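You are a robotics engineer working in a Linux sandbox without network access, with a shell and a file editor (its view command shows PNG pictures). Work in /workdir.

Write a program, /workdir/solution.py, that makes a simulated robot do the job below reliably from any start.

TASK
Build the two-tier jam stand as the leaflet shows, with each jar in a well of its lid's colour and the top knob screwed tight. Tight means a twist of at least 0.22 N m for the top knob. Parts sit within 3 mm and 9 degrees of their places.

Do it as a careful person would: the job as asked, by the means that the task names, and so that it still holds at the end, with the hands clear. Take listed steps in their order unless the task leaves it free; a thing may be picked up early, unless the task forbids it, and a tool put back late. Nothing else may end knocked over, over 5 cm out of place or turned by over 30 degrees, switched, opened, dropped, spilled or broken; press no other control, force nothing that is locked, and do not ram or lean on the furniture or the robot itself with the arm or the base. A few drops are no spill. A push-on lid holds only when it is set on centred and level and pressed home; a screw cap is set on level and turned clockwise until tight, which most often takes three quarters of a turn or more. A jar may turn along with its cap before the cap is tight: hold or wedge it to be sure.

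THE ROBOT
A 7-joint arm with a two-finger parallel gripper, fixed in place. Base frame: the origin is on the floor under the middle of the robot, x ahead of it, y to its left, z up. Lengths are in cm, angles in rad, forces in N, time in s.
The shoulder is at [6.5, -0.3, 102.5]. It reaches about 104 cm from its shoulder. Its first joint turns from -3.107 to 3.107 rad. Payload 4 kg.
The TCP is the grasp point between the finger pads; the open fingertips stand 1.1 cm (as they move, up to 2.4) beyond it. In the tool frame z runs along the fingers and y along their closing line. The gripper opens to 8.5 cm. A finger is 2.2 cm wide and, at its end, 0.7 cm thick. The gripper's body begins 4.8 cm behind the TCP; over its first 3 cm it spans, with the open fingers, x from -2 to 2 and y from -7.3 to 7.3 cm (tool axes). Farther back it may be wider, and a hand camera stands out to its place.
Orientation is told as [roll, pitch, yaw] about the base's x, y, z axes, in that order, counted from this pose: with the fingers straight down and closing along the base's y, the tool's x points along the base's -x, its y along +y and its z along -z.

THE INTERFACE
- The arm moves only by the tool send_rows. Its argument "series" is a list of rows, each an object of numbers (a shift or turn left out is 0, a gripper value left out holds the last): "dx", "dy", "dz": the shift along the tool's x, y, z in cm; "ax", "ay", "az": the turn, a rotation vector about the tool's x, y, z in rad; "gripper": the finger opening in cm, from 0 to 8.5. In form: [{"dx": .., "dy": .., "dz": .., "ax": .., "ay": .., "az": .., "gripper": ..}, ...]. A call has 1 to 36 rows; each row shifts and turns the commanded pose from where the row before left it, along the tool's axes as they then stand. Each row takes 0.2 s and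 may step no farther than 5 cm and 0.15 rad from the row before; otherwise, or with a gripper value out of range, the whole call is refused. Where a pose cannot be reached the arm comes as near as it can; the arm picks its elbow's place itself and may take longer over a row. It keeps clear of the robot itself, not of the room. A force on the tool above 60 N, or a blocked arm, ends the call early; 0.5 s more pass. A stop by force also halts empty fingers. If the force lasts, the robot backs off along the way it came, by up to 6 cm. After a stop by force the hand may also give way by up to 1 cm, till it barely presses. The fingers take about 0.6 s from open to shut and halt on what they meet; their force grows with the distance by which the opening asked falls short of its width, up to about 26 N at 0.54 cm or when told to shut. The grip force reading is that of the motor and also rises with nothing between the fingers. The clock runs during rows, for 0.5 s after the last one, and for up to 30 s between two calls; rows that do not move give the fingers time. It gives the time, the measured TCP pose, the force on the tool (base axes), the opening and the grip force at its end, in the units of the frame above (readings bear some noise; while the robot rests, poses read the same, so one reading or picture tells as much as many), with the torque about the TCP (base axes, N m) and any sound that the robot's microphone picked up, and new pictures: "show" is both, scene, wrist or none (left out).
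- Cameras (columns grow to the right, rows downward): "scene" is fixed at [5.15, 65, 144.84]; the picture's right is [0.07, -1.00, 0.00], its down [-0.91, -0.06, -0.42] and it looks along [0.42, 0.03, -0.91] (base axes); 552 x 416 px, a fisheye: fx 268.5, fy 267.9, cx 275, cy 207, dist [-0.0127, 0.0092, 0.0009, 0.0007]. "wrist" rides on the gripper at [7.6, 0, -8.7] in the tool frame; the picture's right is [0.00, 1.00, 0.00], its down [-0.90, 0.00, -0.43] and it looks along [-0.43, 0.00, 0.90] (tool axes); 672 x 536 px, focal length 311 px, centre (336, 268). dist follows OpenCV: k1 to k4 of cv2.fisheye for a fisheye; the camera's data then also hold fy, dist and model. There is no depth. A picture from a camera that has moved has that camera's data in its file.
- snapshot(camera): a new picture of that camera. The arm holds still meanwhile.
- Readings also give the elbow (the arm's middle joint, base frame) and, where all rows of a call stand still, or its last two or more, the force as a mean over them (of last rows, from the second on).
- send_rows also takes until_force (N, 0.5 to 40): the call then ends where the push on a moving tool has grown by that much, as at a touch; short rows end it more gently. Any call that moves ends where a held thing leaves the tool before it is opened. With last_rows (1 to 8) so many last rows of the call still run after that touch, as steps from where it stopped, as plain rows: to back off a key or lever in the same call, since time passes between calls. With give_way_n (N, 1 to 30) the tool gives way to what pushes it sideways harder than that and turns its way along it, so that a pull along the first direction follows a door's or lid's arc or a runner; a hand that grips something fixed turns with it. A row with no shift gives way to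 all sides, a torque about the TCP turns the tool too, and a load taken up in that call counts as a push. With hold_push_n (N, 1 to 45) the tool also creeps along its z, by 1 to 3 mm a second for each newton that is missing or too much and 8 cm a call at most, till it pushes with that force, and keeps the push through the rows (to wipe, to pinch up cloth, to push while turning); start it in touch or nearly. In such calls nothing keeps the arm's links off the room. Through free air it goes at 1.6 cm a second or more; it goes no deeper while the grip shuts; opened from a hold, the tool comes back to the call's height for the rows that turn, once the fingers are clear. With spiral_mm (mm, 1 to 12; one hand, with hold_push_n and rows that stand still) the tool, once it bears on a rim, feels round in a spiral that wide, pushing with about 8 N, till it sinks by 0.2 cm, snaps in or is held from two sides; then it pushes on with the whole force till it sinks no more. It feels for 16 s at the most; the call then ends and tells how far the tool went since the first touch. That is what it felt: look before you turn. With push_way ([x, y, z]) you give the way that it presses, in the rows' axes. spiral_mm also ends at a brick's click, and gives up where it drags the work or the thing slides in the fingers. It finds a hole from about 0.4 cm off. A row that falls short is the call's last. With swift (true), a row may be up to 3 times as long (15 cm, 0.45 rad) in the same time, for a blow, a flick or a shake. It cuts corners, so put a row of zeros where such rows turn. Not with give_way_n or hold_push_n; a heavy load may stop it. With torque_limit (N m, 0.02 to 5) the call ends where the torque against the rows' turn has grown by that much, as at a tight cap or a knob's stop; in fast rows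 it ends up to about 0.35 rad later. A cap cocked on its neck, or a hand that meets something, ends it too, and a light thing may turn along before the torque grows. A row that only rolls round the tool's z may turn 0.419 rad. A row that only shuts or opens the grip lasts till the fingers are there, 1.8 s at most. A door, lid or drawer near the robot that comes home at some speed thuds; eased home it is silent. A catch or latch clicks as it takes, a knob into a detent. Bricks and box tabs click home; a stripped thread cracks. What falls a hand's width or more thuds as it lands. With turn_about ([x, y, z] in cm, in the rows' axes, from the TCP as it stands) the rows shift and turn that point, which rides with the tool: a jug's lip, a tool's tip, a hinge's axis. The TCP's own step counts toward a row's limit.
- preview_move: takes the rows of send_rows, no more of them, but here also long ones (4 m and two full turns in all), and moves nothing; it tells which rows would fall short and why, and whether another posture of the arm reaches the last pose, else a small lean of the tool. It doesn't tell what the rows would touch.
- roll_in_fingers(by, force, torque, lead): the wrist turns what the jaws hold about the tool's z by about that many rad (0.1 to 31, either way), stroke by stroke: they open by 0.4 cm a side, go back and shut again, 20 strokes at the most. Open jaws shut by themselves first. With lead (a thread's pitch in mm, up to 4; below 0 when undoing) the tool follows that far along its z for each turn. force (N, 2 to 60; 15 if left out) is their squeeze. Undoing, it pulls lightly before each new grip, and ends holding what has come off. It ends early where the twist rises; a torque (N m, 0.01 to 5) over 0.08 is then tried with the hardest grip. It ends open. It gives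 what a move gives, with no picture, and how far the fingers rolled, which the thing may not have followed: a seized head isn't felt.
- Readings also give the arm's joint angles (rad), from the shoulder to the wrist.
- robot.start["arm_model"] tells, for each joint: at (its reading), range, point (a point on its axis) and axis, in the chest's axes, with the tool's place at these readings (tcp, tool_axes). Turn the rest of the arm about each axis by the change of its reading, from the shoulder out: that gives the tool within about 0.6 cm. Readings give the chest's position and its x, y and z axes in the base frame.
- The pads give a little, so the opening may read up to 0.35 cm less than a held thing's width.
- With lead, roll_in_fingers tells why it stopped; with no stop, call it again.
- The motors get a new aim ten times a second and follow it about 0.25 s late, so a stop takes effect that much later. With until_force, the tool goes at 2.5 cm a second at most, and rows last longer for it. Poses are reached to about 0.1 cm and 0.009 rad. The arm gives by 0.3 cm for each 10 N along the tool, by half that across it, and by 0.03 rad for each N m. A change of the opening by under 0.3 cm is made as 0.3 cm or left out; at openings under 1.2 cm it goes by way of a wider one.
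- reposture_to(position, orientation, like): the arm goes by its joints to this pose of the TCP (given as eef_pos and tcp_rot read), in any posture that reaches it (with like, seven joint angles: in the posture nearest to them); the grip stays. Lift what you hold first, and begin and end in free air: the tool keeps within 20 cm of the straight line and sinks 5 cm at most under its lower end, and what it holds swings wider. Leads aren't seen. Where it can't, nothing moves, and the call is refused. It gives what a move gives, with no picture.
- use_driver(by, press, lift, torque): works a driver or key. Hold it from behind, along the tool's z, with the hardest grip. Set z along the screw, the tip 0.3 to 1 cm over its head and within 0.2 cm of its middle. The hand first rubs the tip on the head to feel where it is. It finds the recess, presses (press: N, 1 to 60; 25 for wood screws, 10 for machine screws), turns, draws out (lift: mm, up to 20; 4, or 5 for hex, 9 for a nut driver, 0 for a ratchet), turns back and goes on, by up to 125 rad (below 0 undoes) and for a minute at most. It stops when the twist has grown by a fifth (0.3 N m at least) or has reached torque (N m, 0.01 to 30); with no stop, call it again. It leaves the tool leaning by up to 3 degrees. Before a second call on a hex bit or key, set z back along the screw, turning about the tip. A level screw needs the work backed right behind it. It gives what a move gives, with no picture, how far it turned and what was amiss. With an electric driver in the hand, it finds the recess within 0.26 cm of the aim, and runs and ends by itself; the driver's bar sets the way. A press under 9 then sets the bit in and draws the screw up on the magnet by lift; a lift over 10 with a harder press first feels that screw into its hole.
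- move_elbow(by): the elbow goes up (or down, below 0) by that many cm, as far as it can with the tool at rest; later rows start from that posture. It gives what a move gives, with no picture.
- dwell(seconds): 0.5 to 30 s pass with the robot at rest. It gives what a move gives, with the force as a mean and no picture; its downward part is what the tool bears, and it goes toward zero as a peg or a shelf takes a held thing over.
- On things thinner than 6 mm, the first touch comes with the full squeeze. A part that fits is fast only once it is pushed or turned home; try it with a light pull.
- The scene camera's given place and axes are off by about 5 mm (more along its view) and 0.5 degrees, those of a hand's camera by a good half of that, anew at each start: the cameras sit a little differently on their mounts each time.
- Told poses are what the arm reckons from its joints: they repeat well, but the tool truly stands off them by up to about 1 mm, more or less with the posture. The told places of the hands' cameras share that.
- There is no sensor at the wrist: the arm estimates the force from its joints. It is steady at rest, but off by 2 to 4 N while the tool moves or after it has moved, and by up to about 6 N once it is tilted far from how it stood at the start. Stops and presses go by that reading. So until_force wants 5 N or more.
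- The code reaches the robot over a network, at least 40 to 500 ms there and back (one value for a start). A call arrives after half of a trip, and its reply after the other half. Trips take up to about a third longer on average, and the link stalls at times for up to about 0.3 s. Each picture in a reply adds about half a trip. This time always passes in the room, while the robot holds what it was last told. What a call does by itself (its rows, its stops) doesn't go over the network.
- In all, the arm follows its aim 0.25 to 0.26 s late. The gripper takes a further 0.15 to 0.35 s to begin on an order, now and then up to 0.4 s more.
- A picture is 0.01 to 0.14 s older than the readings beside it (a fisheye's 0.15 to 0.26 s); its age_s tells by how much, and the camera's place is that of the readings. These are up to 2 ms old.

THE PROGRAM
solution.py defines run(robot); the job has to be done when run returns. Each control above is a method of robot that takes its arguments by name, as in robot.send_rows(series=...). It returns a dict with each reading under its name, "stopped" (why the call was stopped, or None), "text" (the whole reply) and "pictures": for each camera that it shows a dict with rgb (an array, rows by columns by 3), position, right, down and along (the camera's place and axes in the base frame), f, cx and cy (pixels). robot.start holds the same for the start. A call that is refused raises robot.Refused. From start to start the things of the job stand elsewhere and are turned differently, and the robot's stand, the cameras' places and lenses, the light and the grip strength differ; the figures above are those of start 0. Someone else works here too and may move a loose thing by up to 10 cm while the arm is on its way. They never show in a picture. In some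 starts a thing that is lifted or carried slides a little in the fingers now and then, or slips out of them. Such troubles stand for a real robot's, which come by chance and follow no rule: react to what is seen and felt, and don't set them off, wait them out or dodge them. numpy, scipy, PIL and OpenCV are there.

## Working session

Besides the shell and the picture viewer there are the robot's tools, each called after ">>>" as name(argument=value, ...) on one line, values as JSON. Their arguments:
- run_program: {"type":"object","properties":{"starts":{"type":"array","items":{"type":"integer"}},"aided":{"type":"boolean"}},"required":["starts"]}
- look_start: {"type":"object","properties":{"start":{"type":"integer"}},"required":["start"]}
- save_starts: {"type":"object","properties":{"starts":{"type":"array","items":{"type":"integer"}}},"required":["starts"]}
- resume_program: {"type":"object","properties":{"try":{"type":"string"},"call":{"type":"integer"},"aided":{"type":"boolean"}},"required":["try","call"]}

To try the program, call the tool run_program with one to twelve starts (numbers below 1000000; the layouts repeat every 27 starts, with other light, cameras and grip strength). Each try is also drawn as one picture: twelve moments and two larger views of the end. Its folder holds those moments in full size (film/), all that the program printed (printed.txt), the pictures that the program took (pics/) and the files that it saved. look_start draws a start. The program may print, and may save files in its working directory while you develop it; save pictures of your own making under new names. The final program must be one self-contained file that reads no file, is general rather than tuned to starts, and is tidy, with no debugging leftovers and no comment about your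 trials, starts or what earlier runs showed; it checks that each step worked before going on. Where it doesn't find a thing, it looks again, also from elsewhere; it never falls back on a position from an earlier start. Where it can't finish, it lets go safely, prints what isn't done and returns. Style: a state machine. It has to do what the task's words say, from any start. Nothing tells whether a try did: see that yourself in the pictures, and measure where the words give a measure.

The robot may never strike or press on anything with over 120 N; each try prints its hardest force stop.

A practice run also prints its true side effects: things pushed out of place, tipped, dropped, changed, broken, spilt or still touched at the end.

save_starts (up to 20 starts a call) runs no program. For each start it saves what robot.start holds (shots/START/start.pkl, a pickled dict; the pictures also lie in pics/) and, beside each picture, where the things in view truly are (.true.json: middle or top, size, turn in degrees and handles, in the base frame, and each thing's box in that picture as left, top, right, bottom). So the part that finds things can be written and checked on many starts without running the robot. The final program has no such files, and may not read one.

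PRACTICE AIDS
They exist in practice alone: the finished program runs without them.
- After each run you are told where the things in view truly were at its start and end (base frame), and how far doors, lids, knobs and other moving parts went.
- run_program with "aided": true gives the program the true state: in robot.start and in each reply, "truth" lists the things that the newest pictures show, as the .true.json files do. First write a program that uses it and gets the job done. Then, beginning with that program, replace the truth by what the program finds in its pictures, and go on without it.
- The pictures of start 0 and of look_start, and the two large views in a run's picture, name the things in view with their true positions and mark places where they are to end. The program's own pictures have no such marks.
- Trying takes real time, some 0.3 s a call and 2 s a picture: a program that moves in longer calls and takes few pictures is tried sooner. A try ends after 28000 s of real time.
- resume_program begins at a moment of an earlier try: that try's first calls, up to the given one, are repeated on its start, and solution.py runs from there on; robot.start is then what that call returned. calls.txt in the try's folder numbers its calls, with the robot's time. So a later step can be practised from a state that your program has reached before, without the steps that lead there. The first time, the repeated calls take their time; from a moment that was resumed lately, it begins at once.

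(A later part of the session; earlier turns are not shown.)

```bash
cd /workdir && cat src/d_world.py src/f_arm.py
```

```text
# ---------------------------------------------------------------- what is where

EDGE_SPREAD = 0.15  # blurred edges make a held part seem nearer by this much


class Leaflet:
    """The leaflet as an obstacle: a board that leans back from its foot line."""
    TOP, LEAN = 101.5, 0.38

    def __init__(self, a, b):
        self.middle = at_height((a + b) / 2, TABLE)
        self.along = unit(at_height(b - a, 0))
        self.half = max(apart(a, b) / 2, 42 - apart(a, b) / 2) + 1
        front = np.cross(UP, self.along)
        self.front = front * np.sign(front @ (SHOULDER - self.middle))

    def distance(self, points):
        offset = points - self.middle
        ahead = offset @ (self.front * np.cos(self.LEAN) + UP * np.sin(self.LEAN))
        return separation(ahead, abs(offset @ self.along) - self.half, points[..., 2] - self.TOP)


def find_leaflet(views):
    """Finds the leaflet's foot line: the near side of a wide patch that is white and printed."""
    cell, steps = 0.5, np.arange(-120, 120, 0.5)
    points = combinations(SHOULDER[0] + steps, steps, [TABLE]).reshape(len(steps), -1, 3)
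    votes, seen = np.zeros((2,) + points.shape[:2], np.float32)
    for view in views:
        uv = view.project(points)
        colour, clear = sample(view.colour, uv), sample(view.clear, uv)
        votes += clear * ramp(colour.min(2), 1.18, 1.28)
        seen += clear
    white = (votes > 0.45 * np.maximum(seen, 1)) & (radius(points) > 50)
    white = cv2.morphologyEx(white.astype(np.uint8), cv2.MORPH_CLOSE, np.ones((3, 3), np.uint8))
    count, labels, stats, _ = cv2.connectedComponentsWithStats(white)
    if count < 2 or stats[1:, cv2.CC_STAT_AREA].max() * cell ** 2 < 100:
        return None
    patch = points[labels == 1 + np.argmax(stats[1:, cv2.CC_STAT_AREA])][:, :2].astype(np.float32)
    hull = cv2.approxPolyDP(cv2.convexHull(patch), 1.0, True)[:, 0]
    near = [(a, b) for a, b in zip(hull, np.roll(hull, 1, 0)) if radius((a + b) / 2) < radius(patch.mean(0))
            and abs(wrap(bearing(a, b) - azimuth((a + b) / 2), np.pi)) > 0.9]
    return Leaflet(*max(near, key=lambda ends: apart(*ends))) if near else None


def rate(view, thing, reach):
    """Fits a thing near its place in a picture and gives the evidence (0 to 1) that it is there."""
    return locate(view, thing, reach) * (0.5 + 0.5 * likeness(view, thing))


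class World:
    """The loose parts, the stand as far as it is built, the held part, and the leaflet."""

    def __init__(self):
        self.mount = Mount()
        self.guesses = []
        self.stand = []
        self.held = None
        self.leaflet = None
        self.area = None
        self.handled = Counter()  # how often each part was taken up
        self.failed = []  # poses of the hand that did not work

    def blockers(self):
        return self.stand + ([self.held] if self.held else [])

    def wanted(self):
        """How many parts of each kind are still loose."""
        return Counter(COUNT) - Counter(thing.kind for thing in self.blockers())

    def loose(self, kind=None):
        """The loose parts, as far as they are known."""
        left, found = self.wanted(), []
        for thing in best_apart([t for t in self.guesses if left[t.kind] and t.score > 0.3]):
            left[thing.kind] -= 1
            if left[thing.kind] >= 0 and kind in (None, thing.kind):
                found.append(thing)
        return found

    def missing(self):
        """How many loose parts of each kind are not found."""
        return self.wanted() - Counter(thing.kind for thing in self.loose())

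    def obstacles(self):
        loose = self.loose()
        return self.stand + loose + [t for t in self.guesses if t.score > 0.5 and t not in loose]

    def riders(self, tier):
        """The jars that stand on a tier."""
        return [thing for thing in self.stand if thing.kind in {jar for _, jar in wells(tier.kind)}]

    def on_stand(self, kind):
        return next((thing for thing in self.stand if thing.kind == kind), None)

    def forget(self, thing):
        self.guesses = [t for t in self.guesses if apart(t.middle, thing.middle) > thing.radius]
        self.stand = [t for t in self.stand if t is not thing]

    def take(self, thing):
        self.forget(thing)
        self.held = thing
        self.handled[thing] += 1

    def put(self, thing, on_stand):
        self.held = None
        (self.stand if on_stand else self.guesses).append(thing)

    def margin(self, points):
        """How far points lie inside the area in which the parts were laid out."""
        return np.array([cv2.pointPolygonTest(self.area, (float(p[0]), float(p[1])), True) for p in points])

    def inland(self, points):
        """How far points lie behind the near side of that area, where the table ends."""
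        return np.max([self.margin(points - back * way(azimuth(points))) for back in (0, 10, 20)], 0)

    def lookouts(self, count):
        """Spots all over the area of the parts, others for each count."""
        steps = np.arange(-100, 100, 20.0) + 7.5 * count % 20
        spots = combinations(steps, steps, [TABLE])
        return list(spots[(self.margin(spots) > -8) & (radius(spots) > 25)])

    def add(self, found):
        """Takes in those findings that are new and lie where a part can be."""
        for thing in sorted(found, key=lambda t: -t.score):
            behind = self.leaflet and self.leaflet.distance(thing.origin) < 0
            astray = self.area is not None and self.margin([thing.origin])[0] < -30
            if not behind and not astray and not any(thing.matches(guess) for guess in self.guesses):
                self.guesses.append(thing)

    def sightings(self, views, reach):
        """Rates each guess by all of these pictures, and pairs it with those that show it."""
        pairs = []
        for thing in self.guesses:
            probes = {view: thing.copy() for view in views if view.coverage(thing) > 0.6}
            scores = {view: rate(view, probe, reach) for view, probe in probes.items()}
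            seen = [view for view, score in scores.items() if score > 0.35]
            if scores:
                thing.score = (sum(scores.values()) + max(scores.values())) / (len(scores) + 1.3)
            if seen:
                thing.origin = np.median([probes[view].origin for view in seen], 0)
                thing.poise = sum(right_way_up(view, probes[view]) for view in seen if thing.kind in JARS)
                pairs.append((thing, seen))
        return pairs

    def calibrate(self, views, more=()):
        """Fits the camera's mount and the places of the parts to these pictures and any more sightings."""
        for reach, reaches in ((1.3, (7, 5, 4, 3, 2)), (0.4, (3, 2, 1.5, 1.5))):
            pairs, sure = self.sightings(views, reach), self.loose()
            adjust([pair for pair in pairs if pair[0] in sure] + list(more), mount=self.mount, reaches=reaches)
            for view in views:
                view.update()
        self.guesses = [thing for thing in self.guesses if thing.score > 0.25]

    def map_table(self, views):
        self.leaflet = find_leaflet(views)
        guesses, self.guesses = self.guesses, []
        self.add(guesses)
        rims = np.vstack([thing.origin + thing.radius * circle(12) for thing in self.loose()])
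        self.area = cv2.convexHull(rims[:, :2].astype(np.float32))

    def see(self, view):
        """Brings the loose parts up to date with a picture; a doubtful or missing one may have fallen over."""
        wanted, loose, fallen = self.wanted(), self.loose(), []
        for thing in self.guesses:
            if view.coverage(thing) > 0.7:
                probe, near = thing.copy(), ramp(view.scale(thing.middle), 3, 14)
                score = rate(view, probe, 0.9)
                thing.score += (0.15 + 0.55 * near) * (score - thing.score)
                if score > 0.4 and (near > 0.6 or apart(probe.origin, thing.origin) > 0.4):
                    thing.take_pose(probe)
                    turn_to_label(view, thing)
                if score < 0.6 and thing in loose:
                    fallen += fallen_at(view, thing.kind, view.project(thing.middle), thing.level)
        self.guesses = [thing for thing in self.guesses if thing.score > 0.2 and thing.kind in wanted]
        found = detect(view, wanted) + detect(view, self.missing(), fallen_at) + rated(view, fallen)
        for thing in found:
            thing.score *= 0.75
        self.add(found)

    def see_on_parts(self, view, missing):
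        """Looks for missing parts where they may have fallen on others: on a wide one, or down the post."""
        small = [kind for kind in missing if SIZE[kind][0] < 5]
        for base in [thing for thing in self.obstacles() if thing.radius > 5 and view.coverage(thing) > 0.3]:
            found = detect(view, small, standing_at, base) + detect(view, small, fallen_at, base)
            self.add(thing for thing in found if 2 * HUB < apart(thing.middle, base.origin) < base.radius
                     and thing.score > 0.4 and (thing.poise > 0.2 or thing.kind not in JARS))
        kind = next((kind for kind in STACK if not self.on_stand(kind)), None)
        if kind in self.missing():
            part = Thing(kind, at_height(self.stand[0].origin, seat(kind)))
            turn_to_paint(view, part)
            if view.coverage(part) > 0.5 and rate(view, part.copy(), 0.4) > 0.5:
                self.stand.append(part)

    def examine(self, place, views):
        """Fits the height and lean of a part that may have fallen on another, at about this place."""
        for thing in self.loose():
            if apart(thing.middle, place) < 2.5 and (thing.aloft or thing.kind in TIERS):
                adjust([(thing, views)], propped, reaches=(6, 4, 3, 2, 1.5))

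    def landmark(self, view):
        """The wide part of the stand that a picture shows best."""
        return max((thing for thing in self.stand if thing.radius > 5), key=view.coverage)

    def stand_is_there(self, view):
        """Whether a picture shows the stand in its place; None if too little of it is in view."""
        mark = self.landmark(view)
        if view.coverage(mark) < 0.25:
            return None
        steps = np.linspace(-0.5, 0.5, 13) * view.scale(mark.origin)
        if mark.kind in TIERS:
            self.refit_tier(view, mark)
        return bool(view.match(mark, combinations(steps, steps), 150).max() > 0.28)

    def find_stand(self, view):
        """Looks for the stand up to a hand's breadth from its place, and tells whether it was found."""
        mark, blockers = self.landmark(view), view.blockers
        view.blockers = [thing for thing in blockers if thing is self.held]
        found, steps = [], np.arange(-12, 12.1, 3)
        for offset in combinations(steps, steps, [0]):
            probe = Thing(mark.kind, mark.origin + offset)
            for reach in (1.8, 0.6):
                turn_to_paint(view, probe)
                match = view.slide(probe, reach)
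            probe.score = locate(view, probe, 0.4) if match > 0.3 and view.coverage(probe) > 0.55 else 0.0
            found.append(probe)
        view.blockers = blockers
        best = max(found, key=lambda thing: thing.score)
        if best.score > 0.35:
            carry_along(self.stand, mark.copy(), best)
        return best.score > 0.35

    def refit_load(self, view):
        """Fits the held part to a picture, and tells whether it has slid in the fingers."""
        held, before = self.held, self.held.copy()
        ray, shifts, starts = unit(held.middle - view.eye), combinations((-1, 0, 1), range(-50, 30)), []
        for depth in np.arange(-0.6, 2.8, 0.15):
            held.origin = before.origin + depth * ray
            scores = view.match(held, shifts, 130)
            sideways = shifts[scores.argmax()] @ view.axes[:2] / view.scale(held.middle)
            starts.append((scores.max(), held.origin + sideways))
        fits = []
        for _, origin in [(1, before.origin)] + sorted(starts, key=lambda start: -start[0])[:3]:
            held.origin, held.axes = origin, before.axes
            adjust([(held, [view])], in_fingers(view, bool(fits)), reaches=(6, 4, 3, 2, 1.5, 1.5))
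            fits.append(Thing(held.kind, held.origin, held.axes, view.support(held)))
        firm, free = fits[0], max(fits[1:], key=lambda fit: fit.score)
        slid = free.score > 0.45 and (free.score - firm.score) * np.linalg.norm(free.middle - firm.middle) > 0.045
        held.take_pose(free if slid else firm)
        held.origin += slid * EDGE_SPREAD * ray
        held.score = free.score
        return bool(slid)

    def refit_knob(self, view, knob):
        """Fits the height of the knob on its thread to a close picture and gives the support."""
        before = knob.copy()
        knob.origin = at_height(self.stand[0].origin, seat(KNOB))
        view.scan(knob, UP, -0.3, 1.2)
        adjust([(knob, [view])], lambda _: np.diag([0.05, 0.05, 0.3, 0, 0, 0]))
        knob.score = view.support(knob)
        if knob.score < 0.25:
            knob.take_pose(before)
        return knob.score

    def confirms(self, view, part):
        """Whether a picture shows a part of the stand where it is meant to be."""
        steps = np.linspace(-0.4, 0.4, 13) * view.scale(part.middle)
        return bool(view.match(part, combinations(steps, steps), 150).max() > (0.4 if part.kind in JARS else 0.25))

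    def check_jars(self, views):
        """Counts a jar as loose again if these pictures don't show it down in its well."""
        for jar in [thing for thing in self.stand if thing.kind in JARS]:
            seen = [view for view in views if view.coverage(jar) > 0.5]
            nominal = jar.copy()
            adjust([(jar, seen)], lambda _: np.diag([0.3, 0.3, 0.3, 0.04, 0.04, 0]), reaches=(6, 4, 3, 2, 1.5))
            jar.score = max((view.support(jar) for view in seen), default=1.0)
            if jar.score < 0.35 or apart(jar.middle, nominal.middle) > 0.6 or jar.middle[2] > nominal.middle[2] + 0.4:
                self.forget(jar)
                self.guesses.append(jar)
            else:
                jar.take_pose(nominal)

    def refit_tier(self, view, tier):
        """Fits a tier, which has play on the post and tips toward its jars, to a picture."""
        before, riders = tier.copy(), self.riders(tier)
        burden = sum((jar.origin - tier.origin for jar in riders), np.zeros(3)) * [1, 1, 0]
        tipped = rot(TIER_PLAY * np.cross(UP, burden) / max(np.linalg.norm(burden), 12))
        tier.origin = at_height(self.stand[0].origin, seat(tier.kind))
        fits = []
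        for turn in np.linspace(-0.1, 0.1, 11):
            tier.axes = tipped @ spin(2, before.yaw + turn)
            fits.append((view.match(tier, combinations(*[(-2, 0, 2)] * 2)).max() - abs(turn) / 2, turn, tier.axes))
        tier.axes = max(fits)[2]
        adjust([(tier, [view])], on_post, reaches=(4, 3, 2, 1.5))
        carry_along(riders, before, tier)

    def refit_post(self, view):
        """Fits the place of the post to a close picture."""
        foot = self.stand[0]
        before = foot.copy()
        adjust([(foot, [view])], lambda _: np.diag([0.15, 0.15, 0, 0, 0, 0]), reaches=(5, 4, 3, 2, 1.5))
        shift_along(self.stand[1:], before, foot)


# ---------------------------------------------------------------- moving the arm

class Halted(Exception):
    """A move did not go as it should: the hand met something, lost its load or found no way."""


class Arm:
    """Moves the hand through poses, and keeps track of the pose that the robot was last told."""
    MOST_ROWS = 36

    def __init__(self, robot):
        self.robot, self.reply = robot, robot.start
        self.point, self.axes = tool_pose(robot.start)
        self.doubt = 1.0

    @property
    def pose(self):
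        facing = azimuth(self.point)
        heading = facing + wrap(np.arctan2(self.axes[0, 1], -self.axes[1, 1]) - facing)
        return np.array([*self.point, heading, np.arctan2(self.axes[2, 0], -self.axes[2, 2])])

    @property
    def joints(self):
        return np.array(self.reply["joint angles"], float)

    @property
    def width(self):
        return float(self.reply["grip_width"])

    def read(self, reply, astray=False):
        """Takes in a reply; after a move that ended astray, the measured pose counts for more."""
        self.reply = reply
        point, axes = tool_pose(reply)
        turn = rotvec(axes @ self.axes.T)
        astray = astray or np.linalg.norm(point - self.point) > 0.4 or np.linalg.norm(turn) > 0.04
        share = 1.0 if astray else self.doubt
        self.point, self.axes = self.point + share * (point - self.point), rot(share * turn) @ self.axes
        self.doubt = 1.0 if astray else max(share / (1 + share), 0.2)

    def send(self, poses, **options):
        """Goes through these poses, one for each row, and gives the reason if it was stopped."""
        for first in range(0, len(poses), self.MOST_ROWS):
            rows, point, axes = [], self.point, self.axes
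            for pose in poses[first:first + self.MOST_ROWS]:
                step = np.append((pose[:3] - point) @ axes, rotvec(axes.T @ axes_at(pose)))
                rows.append(dict(zip(("dx", "dy", "dz", "ax", "ay", "az"), step.tolist())))
                point, axes = pose[:3], axes_at(pose)
            reply = self.robot.send_rows(series=rows, **options)
            self.point, self.axes = point, axes
            self.read(reply, bool(reply["stopped"]))
            if reply["stopped"] or np.linalg.norm(self.point - point) > 1.5:
                return reply["stopped"] or "a pose was out of reach"
        return None

    def follow(self, route, step=3.3):
        """Goes through free air along a route, easing into and out of each leg."""
        corners, legs = [self.pose, *route], []
        for a, b in zip(corners, corners[1:]):
            if span(a, b) > 0.02:
                shares = (1 - np.cos(np.linspace(0, np.pi, int(1.6 * span(a, b) / step) + 3))) / 2
                legs.extend(a + np.outer(shares[1:], b - a))
        stop = self.send(legs)
        if stop:
            raise Halted(stop)

    def feel_down(self, end, marks=(), force=8.0):
        """Goes down to a pose, slowly near the marked heights, and tells whether it touched something."""
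        start, heights = self.pose, [self.point[2]]
        while heights[-1] > end[2]:
            slow = any(-0.5 < heights[-1] - mark < 0.7 for mark in (*marks, end[2]))
            heights.append(max(heights[-1] - (0.2 if slow else 0.5), end[2]))
        return bool(self.send([at_pose(end if i else start, z) for i, z in enumerate(heights)][1:], until_force=force))

    def grip(self, opening):
        """Opens or shuts the fingers and gives the opening that they reach."""
        for _ in range(3):
            self.read(self.robot.send_rows(series=[{"gripper": float(opening)}]))
            if not opening or abs(self.width - opening) < 0.4:
                break
        return self.width

    def reposture(self, pose, joints):
        """Goes to a pose in the posture nearest to these joint angles, or else as the arm is."""
        angles = Rotation.from_matrix(axes_at(pose) @ FINGERS_DOWN).as_euler("xyz")
        try:
            reply = self.robot.reposture_to(position=pose[:3].tolist(), orientation=angles.tolist(),
                                            like=joints.tolist())
        except self.robot.Refused:
            return self.follow(arc(self.pose, pose))
        self.point, self.axes = pose[:3].copy(), axes_at(pose)
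        self.read(reply, bool(reply["stopped"]))
        if reply["stopped"]:
            raise Halted(reply["stopped"])

    def picture(self):
        self.reply = self.robot.send_rows(series=[{}], show="wrist")
        return self.reply
```

```bash
cd /workdir && cat src/c_vision.py
```

```text
# ---------------------------------------------------------------- pictures and outlines

def sample(image, uv):
    """Values of an image at an array of pixel places."""
    flat = np.asarray(uv, np.float32).reshape(-1, 2)
    size = len(flat)
    grid = np.resize(flat, (size // 1000 + 1, 1000, 2))
    values = cv2.remap(image, grid, None, cv2.INTER_LINEAR, borderMode=cv2.BORDER_REPLICATE)
    return values.reshape((-1,) + image.shape[2:])[:size].reshape(np.shape(uv)[:-1] + image.shape[2:])


def blur(image, sigma):
    return cv2.GaussianBlur(image, (0, 0), sigma)


class Mount:
    """What is learnt about the hand camera: its offset from the told pose, and its colour cast."""

    def __init__(self):
        self.offset = np.zeros(6)
        self.cast = np.array([1.04, 1.0, 0.9], np.float32)

    def learn_cast(self, views):
        grey = np.vstack([view.grey_pixels(view.rgb / self.cast) for view in views])
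        if len(grey) > 1000:
            cast = np.median(grey, 0) * self.cast
            self.cast = cast / cast.mean()
        for view in views:
            view.update()


class View:
    """A picture of the hand camera with its geometry, colours and edges."""

    def __init__(self, reply, mount):
        picture = reply["pictures"]["wrist"]
        self.mount = mount
        self.blockers = []
        self.tcp, self.tool = tool_pose(reply)
        self.opening = float(reply["grip_width"])
        self.told_eye = np.array(picture["position"], float)
        self.told_axes = np.array([picture["right"], picture["down"], picture["along"]], float)
        self.focal, self.centre = picture["f"], np.array([picture["cx"], picture["cy"]], float)
        self.rgb = blur(np.asarray(picture["rgb"], np.float32), 0.8)
        gain = 1 / (blur(self.rgb.mean(2), 4) + 20)[..., None]
        self.gx = cv2.Sobel(self.rgb, cv2.CV_32F, 1, 0, scale=1 / 8) * gain
        self.gy = cv2.Sobel(self.rgb, cv2.CV_32F, 0, 1, scale=1 / 8) * gain
        xx, yy, xy = (self.gx ** 2).sum(2), (self.gy ** 2).sum(2), (self.gx * self.gy).sum(2)
        self.grain = np.dstack([xx - yy, 2 * xy]) / (xx + yy + 0.1 ** 2)[..., None]
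        self.update()

    def update(self):
        """Takes over the mount's calibration."""
        self.eye = self.told_eye + self.mount.offset[:3] @ self.told_axes
        self.axes = rot(self.mount.offset[3:]).T @ self.told_axes
        hidden = np.zeros(self.rgb.shape[:2], np.uint8)
        for corners in hand_hulls(self.opening):
            uv = self.project(self.tcp + corners @ self.tool.T)
            cv2.fillConvexPoly(hidden, cv2.convexHull(np.round(uv).astype(np.int32)), 1)
        hidden[[0, -1]] = hidden[:, [0, -1]] = 1
        margin = 9 if self.mount.offset.any() else 25
        self.clear = (1 - cv2.dilate(hidden, np.ones((margin, margin), np.uint8))).astype(np.float32)
        balanced = self.rgb / self.mount.cast
        grey = self.grey_pixels(balanced)
        self.colour = balanced / (float(np.median(grey.mean(1))) if len(grey) > 300 else 140.0)
        pixels = self.colour[::4, ::4][self.clear[::4, ::4] > 0]
        self.wood = np.median(np.vstack([pixels[(tints(pixels)["wood"] > 0.9) & (pixels[:, 0] > 0.8)], np.ones(3)]), 0)

    def grey_pixels(self, image):
        pixels = image[::4, ::4][self.clear[::4, ::4] > 0]
        return pixels[(pixels.min(1) > 0.8 * pixels.max(1)) & (pixels.max(1) > 75)]

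    def project(self, points):
        local = (np.asarray(points) - self.eye) @ self.axes.T
        return self.centre + self.focal * local[..., :2] / np.maximum(local[..., 2:], 0.5)

    def on_level(self, uv, z):
        """Where the rays through these pixels meet a level plane."""
        flat = (np.asarray(uv, float) - self.centre) / self.focal
        rays = flat @ self.axes[:2] + self.axes[2]
        return self.eye + rays * (z - self.eye[2]) / np.minimum(rays[..., 2:], -0.05)

    def scale(self, point):
        """Pixels for each cm at this point."""
        return self.focal / max((point - self.eye) @ self.axes[2], 1.0)

    def unblocked(self, points, own=None):
        """Which of these points no blocker hides; own is the thing that they lie on."""
        solids = solids_of(thing for thing in self.blockers if thing is not own)
        return passes(points, self.eye, solids + [0, 0, 0.1, 0, -0.05])

    def shows(self, points, own=None):
        return (sample(self.clear, self.project(points)) > 0.99) & self.unblocked(points, own)

    def colours(self, points, own=None):
        """The colours of those points that are in view."""
        return sample(self.colour, self.project(points))[self.shows(points, own)]

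    def coverage(self, thing):
        """The share of a thing's outline that is in view."""
        points, _, weights = thing.edges(self.eye)
        return float(weights @ self.shows(points, thing) / weights.sum())

    def trace(self, thing):
        """A thing's edges in this picture: points, pixels, pixel normals, weights, and their full sum."""
        points, tangents, weights = thing.edges(self.eye)
        uv = self.project(points)
        step = self.project(points + 0.01 * tangents) - uv
        normals = step[:, ::-1] * [1, -1] / np.maximum(np.linalg.norm(step, axis=1, keepdims=True), 1e-9)
        return points, uv, normals, weights * self.unblocked(points, thing), weights.sum()

    def match(self, thing, shifts, most=1000):
        """How well edges run along a thing's outline (-1 to 1), for each shift of it in pixels."""
        _, uv, normals, weights, whole = self.trace(thing)
        stride = np.count_nonzero(weights) // most + 1
        keep = np.flatnonzero(weights)[::stride]
        if not len(keep):
            return np.zeros(len(shifts))
        uv, (nx, ny), weights = uv[keep], normals[keep].T, weights[keep] * stride
        places = uv + shifts[:, None]
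        seen = sample(self.clear, places) * weights
        agreement = (sample(self.grain, places) * np.stack([nx ** 2 - ny ** 2, 2 * nx * ny], 1)).sum(-1)
        least = 0.15 if thing in self.blockers else 0.5
        return (agreement * seen).sum(1) / np.maximum(seen.sum(1), least * whole)

    def support(self, thing):
        return float(self.match(thing, np.zeros((1, 2)))[0])

    def slide(self, thing, reach):
        """Shifts a thing on its level, by up to reach, to where its outline matches best."""
        anchor = thing.middle if thing.lean > 0.3 else thing.point(UP * min(thing.height, 3.0))
        span = min(reach * self.scale(anchor), 100)
        steps = np.linspace(-span, span, 2 * int(span / 1.4) + 3)
        shifts = combinations(steps, steps)
        scores = self.match(thing, shifts, 130)
        best = int(np.argmax(scores))
        thing.origin = thing.origin + self.on_level(self.project(anchor) + shifts[best], anchor[2]) - anchor
        return float(scores[best])

    def scan(self, thing, direction, least, most):
        """Shifts a thing in a direction to where its outline matches best, and tells by how much."""
        start, steps, scores = thing.origin, np.arange(least, most, 0.1), []
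        for step in steps:
            thing.origin = start + step * direction
            scores.append(self.match(thing, combinations((-2, -1, 0, 1, 2), (-0.5, 0.5))).max())
        best = steps[np.argmax(scores)]
        thing.origin = start + best * direction
        return best

    def across(self, places, normals):
        """The strength of the picture's edges at these places, across these normals."""
        change = sample(self.gx, places) * normals[..., :1] + sample(self.gy, places) * normals[..., 1:]
        return np.linalg.norm(change, axis=-1)

    def measure(self, thing, reach):
        """Finds the picture's edges near a thing's outline.

        Gives the outline's points, their gaps to the edges in pixels, the gaps' gradients
        with respect to a shift of the points, and weights.
        """
        points, uv, normals, weights, _ = self.trace(thing)
        steps = np.arange(-reach - 0.5, reach + 0.6, 0.5)
        strength = self.across(uv[:, None] + steps[:, None] * normals[:, None], normals[:, None])
        left, mid, right = strength[:, :-2], strength[:, 1:-1], strength[:, 2:]
        peaks = (mid >= left) * (mid > right) * np.sqrt(mid) * np.exp(-0.5 * (steps[1:-1] / reach) ** 2)
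        pick = np.arange(len(uv)), peaks.argmax(1)
        left, mid, right = left[pick], mid[pick], right[pick]
        gaps = steps[1:-1][pick[1]] + 0.25 * (right - left) / np.maximum(2 * mid - left - right, 1e-6)
        weights = weights * (peaks[pick] > 0) * ramp(mid, 0.03, 0.14) * (sample(self.clear, uv) > 0.99)
        depth = np.maximum((points - self.eye) @ self.axes[2], 0.5)
        inward = -(normals * (uv - self.centre)).sum(1) / self.focal
        gradients = np.column_stack([normals, inward]) @ self.axes * (self.focal / depth)[:, None]
        keep = weights > 0
        return points[keep], gaps[keep], gradients[keep], weights[keep]


def at_rest(thing):
    """The ways in which a thing at rest may be off: rows of (shift, turn), each one standard deviation."""
    turns = thing.kind in TIERS or thing.lean > 0.3
    return np.diag([2.0, 2.0, 0, 0, 0, 0.3 * turns])


def propped(_):
    """The ways in which a thing may be off that rests on other parts."""
    return np.diag([1.0, 1.0, 0.5, 0.2, 0.2, 0.2])


def in_fingers(view, slid):
    """The ways in which a held thing may be off, if it has slid between the pads or not."""
    shift, turn = (0.4, 0.04) if slid else (0.06, 0.01)
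    return lambda _: np.diag([shift, 0.05, shift, 0.003, turn, 0.005]) @ np.kron(np.eye(2), view.tool.T)


def on_post(_):
    """The ways in which a tier may be off, given its play on the post."""
    return np.diag([0.1, 0.1, 0.03, 0.015, 0.015, 0.03])


def adjust(sightings, freedom=at_rest, mount=None, reaches=(3, 2, 2, 1.5)):
    """Fits things to the pictures that show them; sightings is a list of (thing, views).

    With a mount, the camera's offset is fitted along with them.
    """
    views = {view for _, seen in sightings for view in seen}
    ways = [freedom(thing) for thing, _ in sightings]
    mount_ways = np.diag([0.4] * 3 + [0.008] * 3)
    total = np.zeros(6 * len(sightings) + 6)
    if mount:
        total[-6:] = mount.offset / np.diag(mount_ways)
    for reach in reaches:
        normal, right = np.eye(len(total)), -total
        for i, (thing, seen) in enumerate(sightings):
            slots = np.r_[6 * i:6 * i + 6, -6:0]
            for view in seen:
                points, gaps, gradients, weights = view.measure(thing, reach)
                own = np.hstack([gradients, np.cross(points - thing.middle, gradients)]) @ ways[i].T
                camera = -np.hstack([gradients @ view.told_axes.T,
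                                     np.cross(points - view.eye, gradients) @ view.axes.T]) @ mount_ways
                rows = np.hstack([own, camera * bool(mount)])
                weights = weights / (1 + (gaps / (0.4 * reach)) ** 2) * min(1.0, 60 / max(weights.sum(), 1))
                normal[np.ix_(slots, slots)] += rows.T @ (rows * weights[:, None])
                right[slots] += rows.T @ (gaps * weights)
        change = np.linalg.solve(normal, right)
        total = total + change
        for i, (thing, _) in enumerate(sightings):
            step, middle = change[6 * i:6 * i + 6] @ ways[i], thing.middle
            thing.axes = rot(step[3:]) @ thing.axes
            thing.origin = middle + step[:3] - thing.axes[:, 2] * thing.height / 2
        if mount:
            mount.offset = total[-6:] @ mount_ways
            for view in views:
                view.update()


def shift_to_match(views, thing):
    """Shifts a thing on its level, by a finger's breadth at most, to where it best matches all these pictures."""
    def support(origin):
        thing.origin = origin
        return sum(view.match(thing, combinations((-1, 0, 1), (-1, 0, 1))).max() for view in views)

    steps = np.linspace(-1, 1, 15)
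    thing.origin = max(thing.origin + combinations(steps, steps, [0]), key=support)


class Post(Thing):
    """The square part of the foot's post, whose edges tell how the foot is turned."""

    def edges(self, eye):
        found = square_edges((eye - self.origin) @ self.axes, POST, 5.0, POST_TOP - 0.3, 40, rim=0, crease=1)
        return self.point(found[:, :3]), found[:, 3:6] @ self.axes.T, found[:, 6]


def turn_to_post(views, foot):
    """Turns the foot so that its square post fits these pictures."""
    def strength(yaw):
        post = Post(FOOT, foot.origin, spin(2, yaw))
        traces = [(view, view.trace(post)) for view in views]
        return sum(np.mean(np.sqrt(view.across(uv, normals)) * sample(view.clear, uv))
                   for view, (_, uv, normals, _, _) in traces)

    post = Post(FOOT, foot.origin, spin(2, max(np.arange(60) * np.pi / 120, key=strength)))
    adjust([(post, views)], lambda _: np.diag([0.1, 0.1, 0, 0, 0, 0.1]), reaches=(2, 2, 1.5, 1.5))
    foot.axes = post.axes


# ---------------------------------------------------------------- colours and detection

def tints(colour):
    """How much (0 to 1) each white-balanced colour looks like each material."""
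    hsv = cv2.cvtColor(np.asarray(colour, np.float32).reshape(-1, 1, 3), cv2.COLOR_RGB2HSV)
    hue, saturation, value = np.moveaxis(hsv.reshape(np.shape(colour)), -1, 0)

    def near(middle, width):
        return ramp(abs(wrap(hue - middle, 360)), width + 8, width)

    shadow = near(35, 20) * ramp(saturation + 0.6 * value, 0.85, 0.7)
    return {RED: near(0, 9) * ramp(saturation, 0.15, 0.4) * ramp(value, 0.15, 0.3),
            ORANGE: near(29, 12) * ramp(saturation, 0.2, 0.75) * ramp(value, 0.4, 0.8),
            PURPLE: near(285, 38) * ramp(saturation, 0.12, 0.35) * ramp(value, 0.06, 0.14),
            "wood": near(35, 15) * ramp(saturation, 0.25, 0.4) * ramp(value, 0.2, 0.4),
            "table": np.maximum(ramp(saturation, 0.25, 0.15), shadow) * ramp(value, 0.14, 0.24)
            * ramp(value, 1.5, 1.35)}


def ring_colours(view, thing, radii, heights, count=16):
    """Colours on circles about a thing's axis, where they are in view."""
    return view.colours(thing.point(np.vstack([r * circle(count) + z * UP for r in radii for z in heights])), thing)


def surroundings(view, thing):
    """Colours just outside a thing's silhouette."""
    heights = -0.9 * thing.lying, FOOT_RIM if thing.kind == FOOT else thing.height + 0.9 * thing.lying
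    ends = view.project(thing.point(np.outer(heights, UP)))
    rims = thing.point([(thing.radius + 0.9) * circle(20) + z * UP for z in heights])
    outward = (view.project(rims) - ends[:, None]) @ (ends[1] - ends[0]) * [[-1], [1]] >= 0
    return view.colours(rims[outward], thing)


def right_way_up(view, jar):
    """How much whiter (-1 to 1) a jar is at its label than at its neck; below 0, its ends are swapped."""
    eye = (view.eye - jar.origin) @ jar.axes
    points = jar.point(GLASS * unit(eye * [1, 1, 0]) + np.outer((2.85, 1.3), UP))
    if apart(eye, (0, 0)) < GLASS or apart(*view.project(points)) < 3 or not view.shows(points, jar).all():
        return 0.0
    across = np.linspace(-0.6, 0.6, 7)[:, None] * unit(np.cross(jar.axes[:, 2], view.eye - jar.origin))
    neck, label = np.median(sample(view.colour, view.project(points[:, None] + across)).min(2), 1)
    return float((label - neck) / (label + neck + 0.1))


def turn_to_label(view, thing):
    """Swaps a jar's ends if the pictures so far show its label nearer to the lid."""
    if thing.kind in JARS:
        thing.poise += right_way_up(view, thing)
        if thing.poise < -0.25:
            thing.origin, thing.axes = thing.point(thing.height * UP), thing.axes * [-1, 1, -1]
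            thing.poise = -thing.poise


def likeness(view, thing):
    """How well (0 to 1) the colours at a thing's place suit its kind."""
    kind, height = thing.kind, thing.height
    radii = {FOOT: (4, 6), LARGE: (3, 5), SMALL: (6.8,), KNOB: (0.4, 0.9, 1.4), WASHER: (0.9, 1.2)}
    radii = radii.get(kind, (0.8, 1.6) if kind in JARS else (1.05,))
    if thing.upright:
        top = ring_colours(view, thing, radii, [height if thing.radius < 5 else PLATE])
    else:
        top = ring_colours(view, thing, [0.55 * thing.radius], height * np.array([0.1, 0.5, 0.9]))
    around = surroundings(view, thing)
    if len(top) < 8 * len(radii) or len(around) < 6:
        return 0.0
    on_grey = tints(around)["table"]
    ground = np.median(around[on_grey > 0.5] if (on_grey > 0.5).sum() > 2 else around, 0)
    if thing.aloft:
        on_grey, ground = np.ones(len(around)), view.wood if kind in (ORANGE, BRASS, KNOB) else np.ones(3)
    r, g, b = np.maximum(np.median(top, 0), 0.01) / np.maximum(ground, 0.02)
    light, blue, green = (r + g + b) / 3, b / r, g / max(r, b)
    bore = ring_colours(view, thing, [0.1 if kind == WASHER else 0.4], [height], 6)
    hollow = 1 - np.median(bore.mean(1)) / max(np.median(top.mean(1)), 0.02) if len(bore) else 0.0
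    hollow = max(hollow, thing.lying)
    shiny = ramp(light, 1.1, 1.3) * ramp(blue, 0.98, 0.9)
    brassy = max(ramp(blue, 0.75, 0.5), shiny) * ramp(green, 1.15, 1.02) * ramp(g / r, 0.3, 0.42)
    if kind in JARS:
        fit = ramp(tints(top)[kind].mean(), 0.05, 0.45) * ramp(blue if kind == ORANGE else 0, 0.85, 0.7)
    elif kind in TIERS:
        painted = paint(view, thing, np.zeros(1))[0]
        fit = ramp(tints(top)["wood"].mean(), 0.1, 0.4) * ramp(painted, 0.1, 0.4)
    elif kind in (FOOT, BLACK):
        fit = ramp(light, 0.85, 0.65) * ramp(green, 1.35, 1.15) * ramp(blue, 0.5, 0.7) * ramp(blue, 2.2, 1.7)
    elif kind == GREEN:
        fit = ramp(green, 1.1, 1.3)
    elif kind == WASHER:
        fit = ramp(light, 1.05, 1.2) * ramp(hollow, 0.1, 0.25) * ramp(blue, 0.55, 0.7)
    elif kind == BRASS:
        fit = brassy * ramp(hollow, 0.1, 0.4)
    else:
        fit = brassy
    if thing.lying:
        on_grey = on_grey * (abs(around - np.median(top, 0)).max(1) > 0.2 * around.max(1))
    return float(fit * ramp(on_grey.mean() - 0.2 * thing.lying, 0.15, 0.4))


def paint(view, tier, turns):
    """For each of these turns of a tier about its axis, how much of its red or purple rings shows that colour."""
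    jar = wells(tier.kind)[0][1]
    rings = np.vstack([middle + (WELL + WELL_RING) / 2 * circle(12) + RING * UP
                       for middle, kind in wells(tier.kind) if kind == jar])
    points = tier.point(np.einsum("tij,pj->tpi", spin(2, turns), rings))
    seen = view.shows(points, tier)
    return (tints(sample(view.colour, view.project(points)))[jar] * seen).sum(1) / np.maximum(seen.sum(1), 12)


def turn_to_paint(view, thing):
    """Turns a tier so that its coloured rings lie where the picture shows them."""
    if thing.kind in TIERS:
        turns = np.arange(45) * np.pi / 90
        thing.axes = thing.axes @ spin(2, turns[np.argmax(paint(view, thing, turns))])


def locate(view, thing, reach):
    """Moves a thing to where its outline fits a picture, within reach of its place, and gives the support."""
    if view.slide(thing, reach) < 0.2:
        return 0.0
    adjust([(thing, [view])], reaches=(3, 2, 1.5))
    return max(view.support(thing), 0.0)


class Chart:
    """A picture redrawn on a level plane, for finding blobs of known size."""
    CELL = 0.3

    def __init__(self, view, z):
        height = view.eye[2] - z
        ahead = view.on_level(view.centre, z) - view.eye
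        middle = view.eye + ahead * min(1.0, 0.8 * height / max(np.hypot(*ahead[:2]), 1e-6))
        steps = np.arange(-1.3 * height - 4, 1.3 * height + 4, self.CELL)
        self.points = combinations(middle[0] + steps, middle[1] + steps, [z]).reshape(len(steps), -1, 3)
        uv = view.project(self.points)
        self.colour = sample(view.colour, uv)
        self.clear = sample(view.clear, uv)
        self.clear[self.clear > 0] *= view.unblocked(self.points[self.clear > 0])

    def mean(self, image, sigma):
        return blur(image * self.clear, sigma / self.CELL) / (blur(self.clear, sigma / self.CELL) + 1e-3)

    def blobs(self, image, r, floor, most, where=True):
        """The places where image is higher in a disc of radius r than round it."""
        response = (self.mean(image, 0.5 * r) - self.mean(image, 1.1 * r)) * ((self.clear > 0.99) & where)
        size = 2 * int(r / self.CELL) + 1
        peaks = (response > floor) & (response >= cv2.dilate(response, np.ones((size, size), np.uint8)))
        return self.points[peaks][np.argsort(-response[peaks])[:most]]

    def seeds(self, wanted, base):
        """Places worth a closer look, each with a kind of part that might be there."""
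        tint = tints(self.colour)
        red, _, blue = np.moveaxis(np.log(self.colour + 0.15), -1, 0)
        within = apart(self.points, base.origin) < base.radius + 1 if base else True
        on_ground = within if base else self.mean(tint["table"], 3.0) > 0.2
        on_wood = self.mean(tint["wood"], 3.0) > 0.35
        searches = [((kind,), tint[kind], 2.2, 0.1, 8, within) for kind in JARS]
        searches += [(SLEEVES + (KNOB,), -blue, 1.4, 0.08, 35, on_ground),
                     ((WASHER, KNOB, BRASS), red, 1.6, 0.025, 35, on_ground),
                     (TIERS, -self.colour[..., 0], 1.5, 0.06, 6, on_wood),
                     ((FOOT,), -blue, 7.0, 0.1, 6)]
        return [(point, kind) for kinds, *search in searches if any(kind in wanted for kind in kinds)
                for point in self.blobs(*search) for kind in kinds if kind in wanted]


def standing_at(view, kind, uv, level):
    """The standing part of this kind that a blob in a picture may be, as a list."""
    blob_height = FOOT_RIM if kind == FOOT else SIZE[kind][1] * (0.8 if kind in JARS + (WASHER,) else 0.6)
    thing = Thing(kind, at_height(view.on_level(uv, level + blob_height), level))
    for reach in (1.2, 0.6) if kind in TIERS else (2.0 if kind == FOOT else 1.2,):
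        turn_to_paint(view, thing)
        match = view.slide(thing, reach)
    if match < 0.25 or likeness(view, thing) < 0.1:
        return []
    adjust([(thing, [view])], reaches=(3, 2, 1.5))
    return [thing]


def propped_at(view, kind, uv):
    """The tiers, propped up on other parts, whose hub a blob in a picture may be."""
    (r, height), things = SIZE[kind], []
    rests = [(lean * axis, r * np.sin(lean)) for lean in (0.1, 0.2, 0.3, 0.42) for axis in circle(int(6 + 25 * lean))]
    for turn, rise in rests + [(np.zeros(3), SIZE[RED][1])]:
        hub, axes = view.on_level(uv, TABLE + rise + 0.8 * height), rot(turn)
        things.append(Thing(kind, hub - 0.8 * height * axes[:, 2], axes))
        turn_to_paint(view, things[-1])
    things = [thing for thing in things if likeness(view, thing) > 0.1]
    things = sorted(things, key=lambda thing: -view.slide(thing, 1.0))[:3]
    for thing in things:
        turn_to_paint(view, thing)
        adjust([(thing, [view])], propped, reaches=(8, 6, 4, 3, 2, 1.5))
    return [thing for thing in things if thing.aloft and view.coverage(thing) > 0.7]


def fallen_at(view, kind, uv, level):
    """The lying, upturned or propped parts of this kind that a blob in a picture may be."""
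    if kind in TIERS:
        return propped_at(view, kind, uv)
    spot, two_ended = at_height(view.on_level(uv, level + SIZE[kind][0]), level), kind in JARS + (KNOB,)
    things = [resting(kind, spot, np.pi / 2, k * np.pi / 12) for k in range(24 if two_ended else 12)]
    if kind == FOOT or view.scale(spot) < 5 or max(likeness(view, thing) for thing in things[:12:4]) < 0.1:
        return []
    things += [resting(kind, spot, np.pi)] * (kind == KNOB)
    things = sorted(things, key=lambda thing: -view.slide(thing, 2.0))[:4]
    for thing in things:
        adjust([(thing, [view])], reaches=(5, 3, 2, 1.5))
    return [thing for thing in things if view.coverage(thing) > 0.85]


def rated(view, things):
    """Those of these things that a picture shows, each with its score."""
    for thing in things:
        thing.score = view.support(thing) * likeness(view, thing)
        turn_to_label(view, thing)
    return best_apart([thing for thing in things if thing.score > (0.3 if thing.upright else 0.4)])


def detect(view, wanted, finder=standing_at, base=None):
    """The wanted kinds of parts in a picture, on the table or else on a wide part that is their base."""
    level = base.origin[2] + (PLATE + RING) / 2 if base else TABLE
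    seeds = Chart(view, level + 2.5).seeds(wanted, base) if wanted else []
    return rated(view, [thing for point, kind in seeds for thing in finder(view, kind, view.project(point), level)])


def best_apart(things):
    """Of things that claim the same place, keeps the best rated."""
    kept = []
    for thing in sorted(things, key=lambda t: -t.score * t.radius ** 0.25):
        if all(apart(thing.middle, k.middle) > thing.radius + k.radius - 0.8 for k in kept):
            kept.append(thing)
    return kept
```

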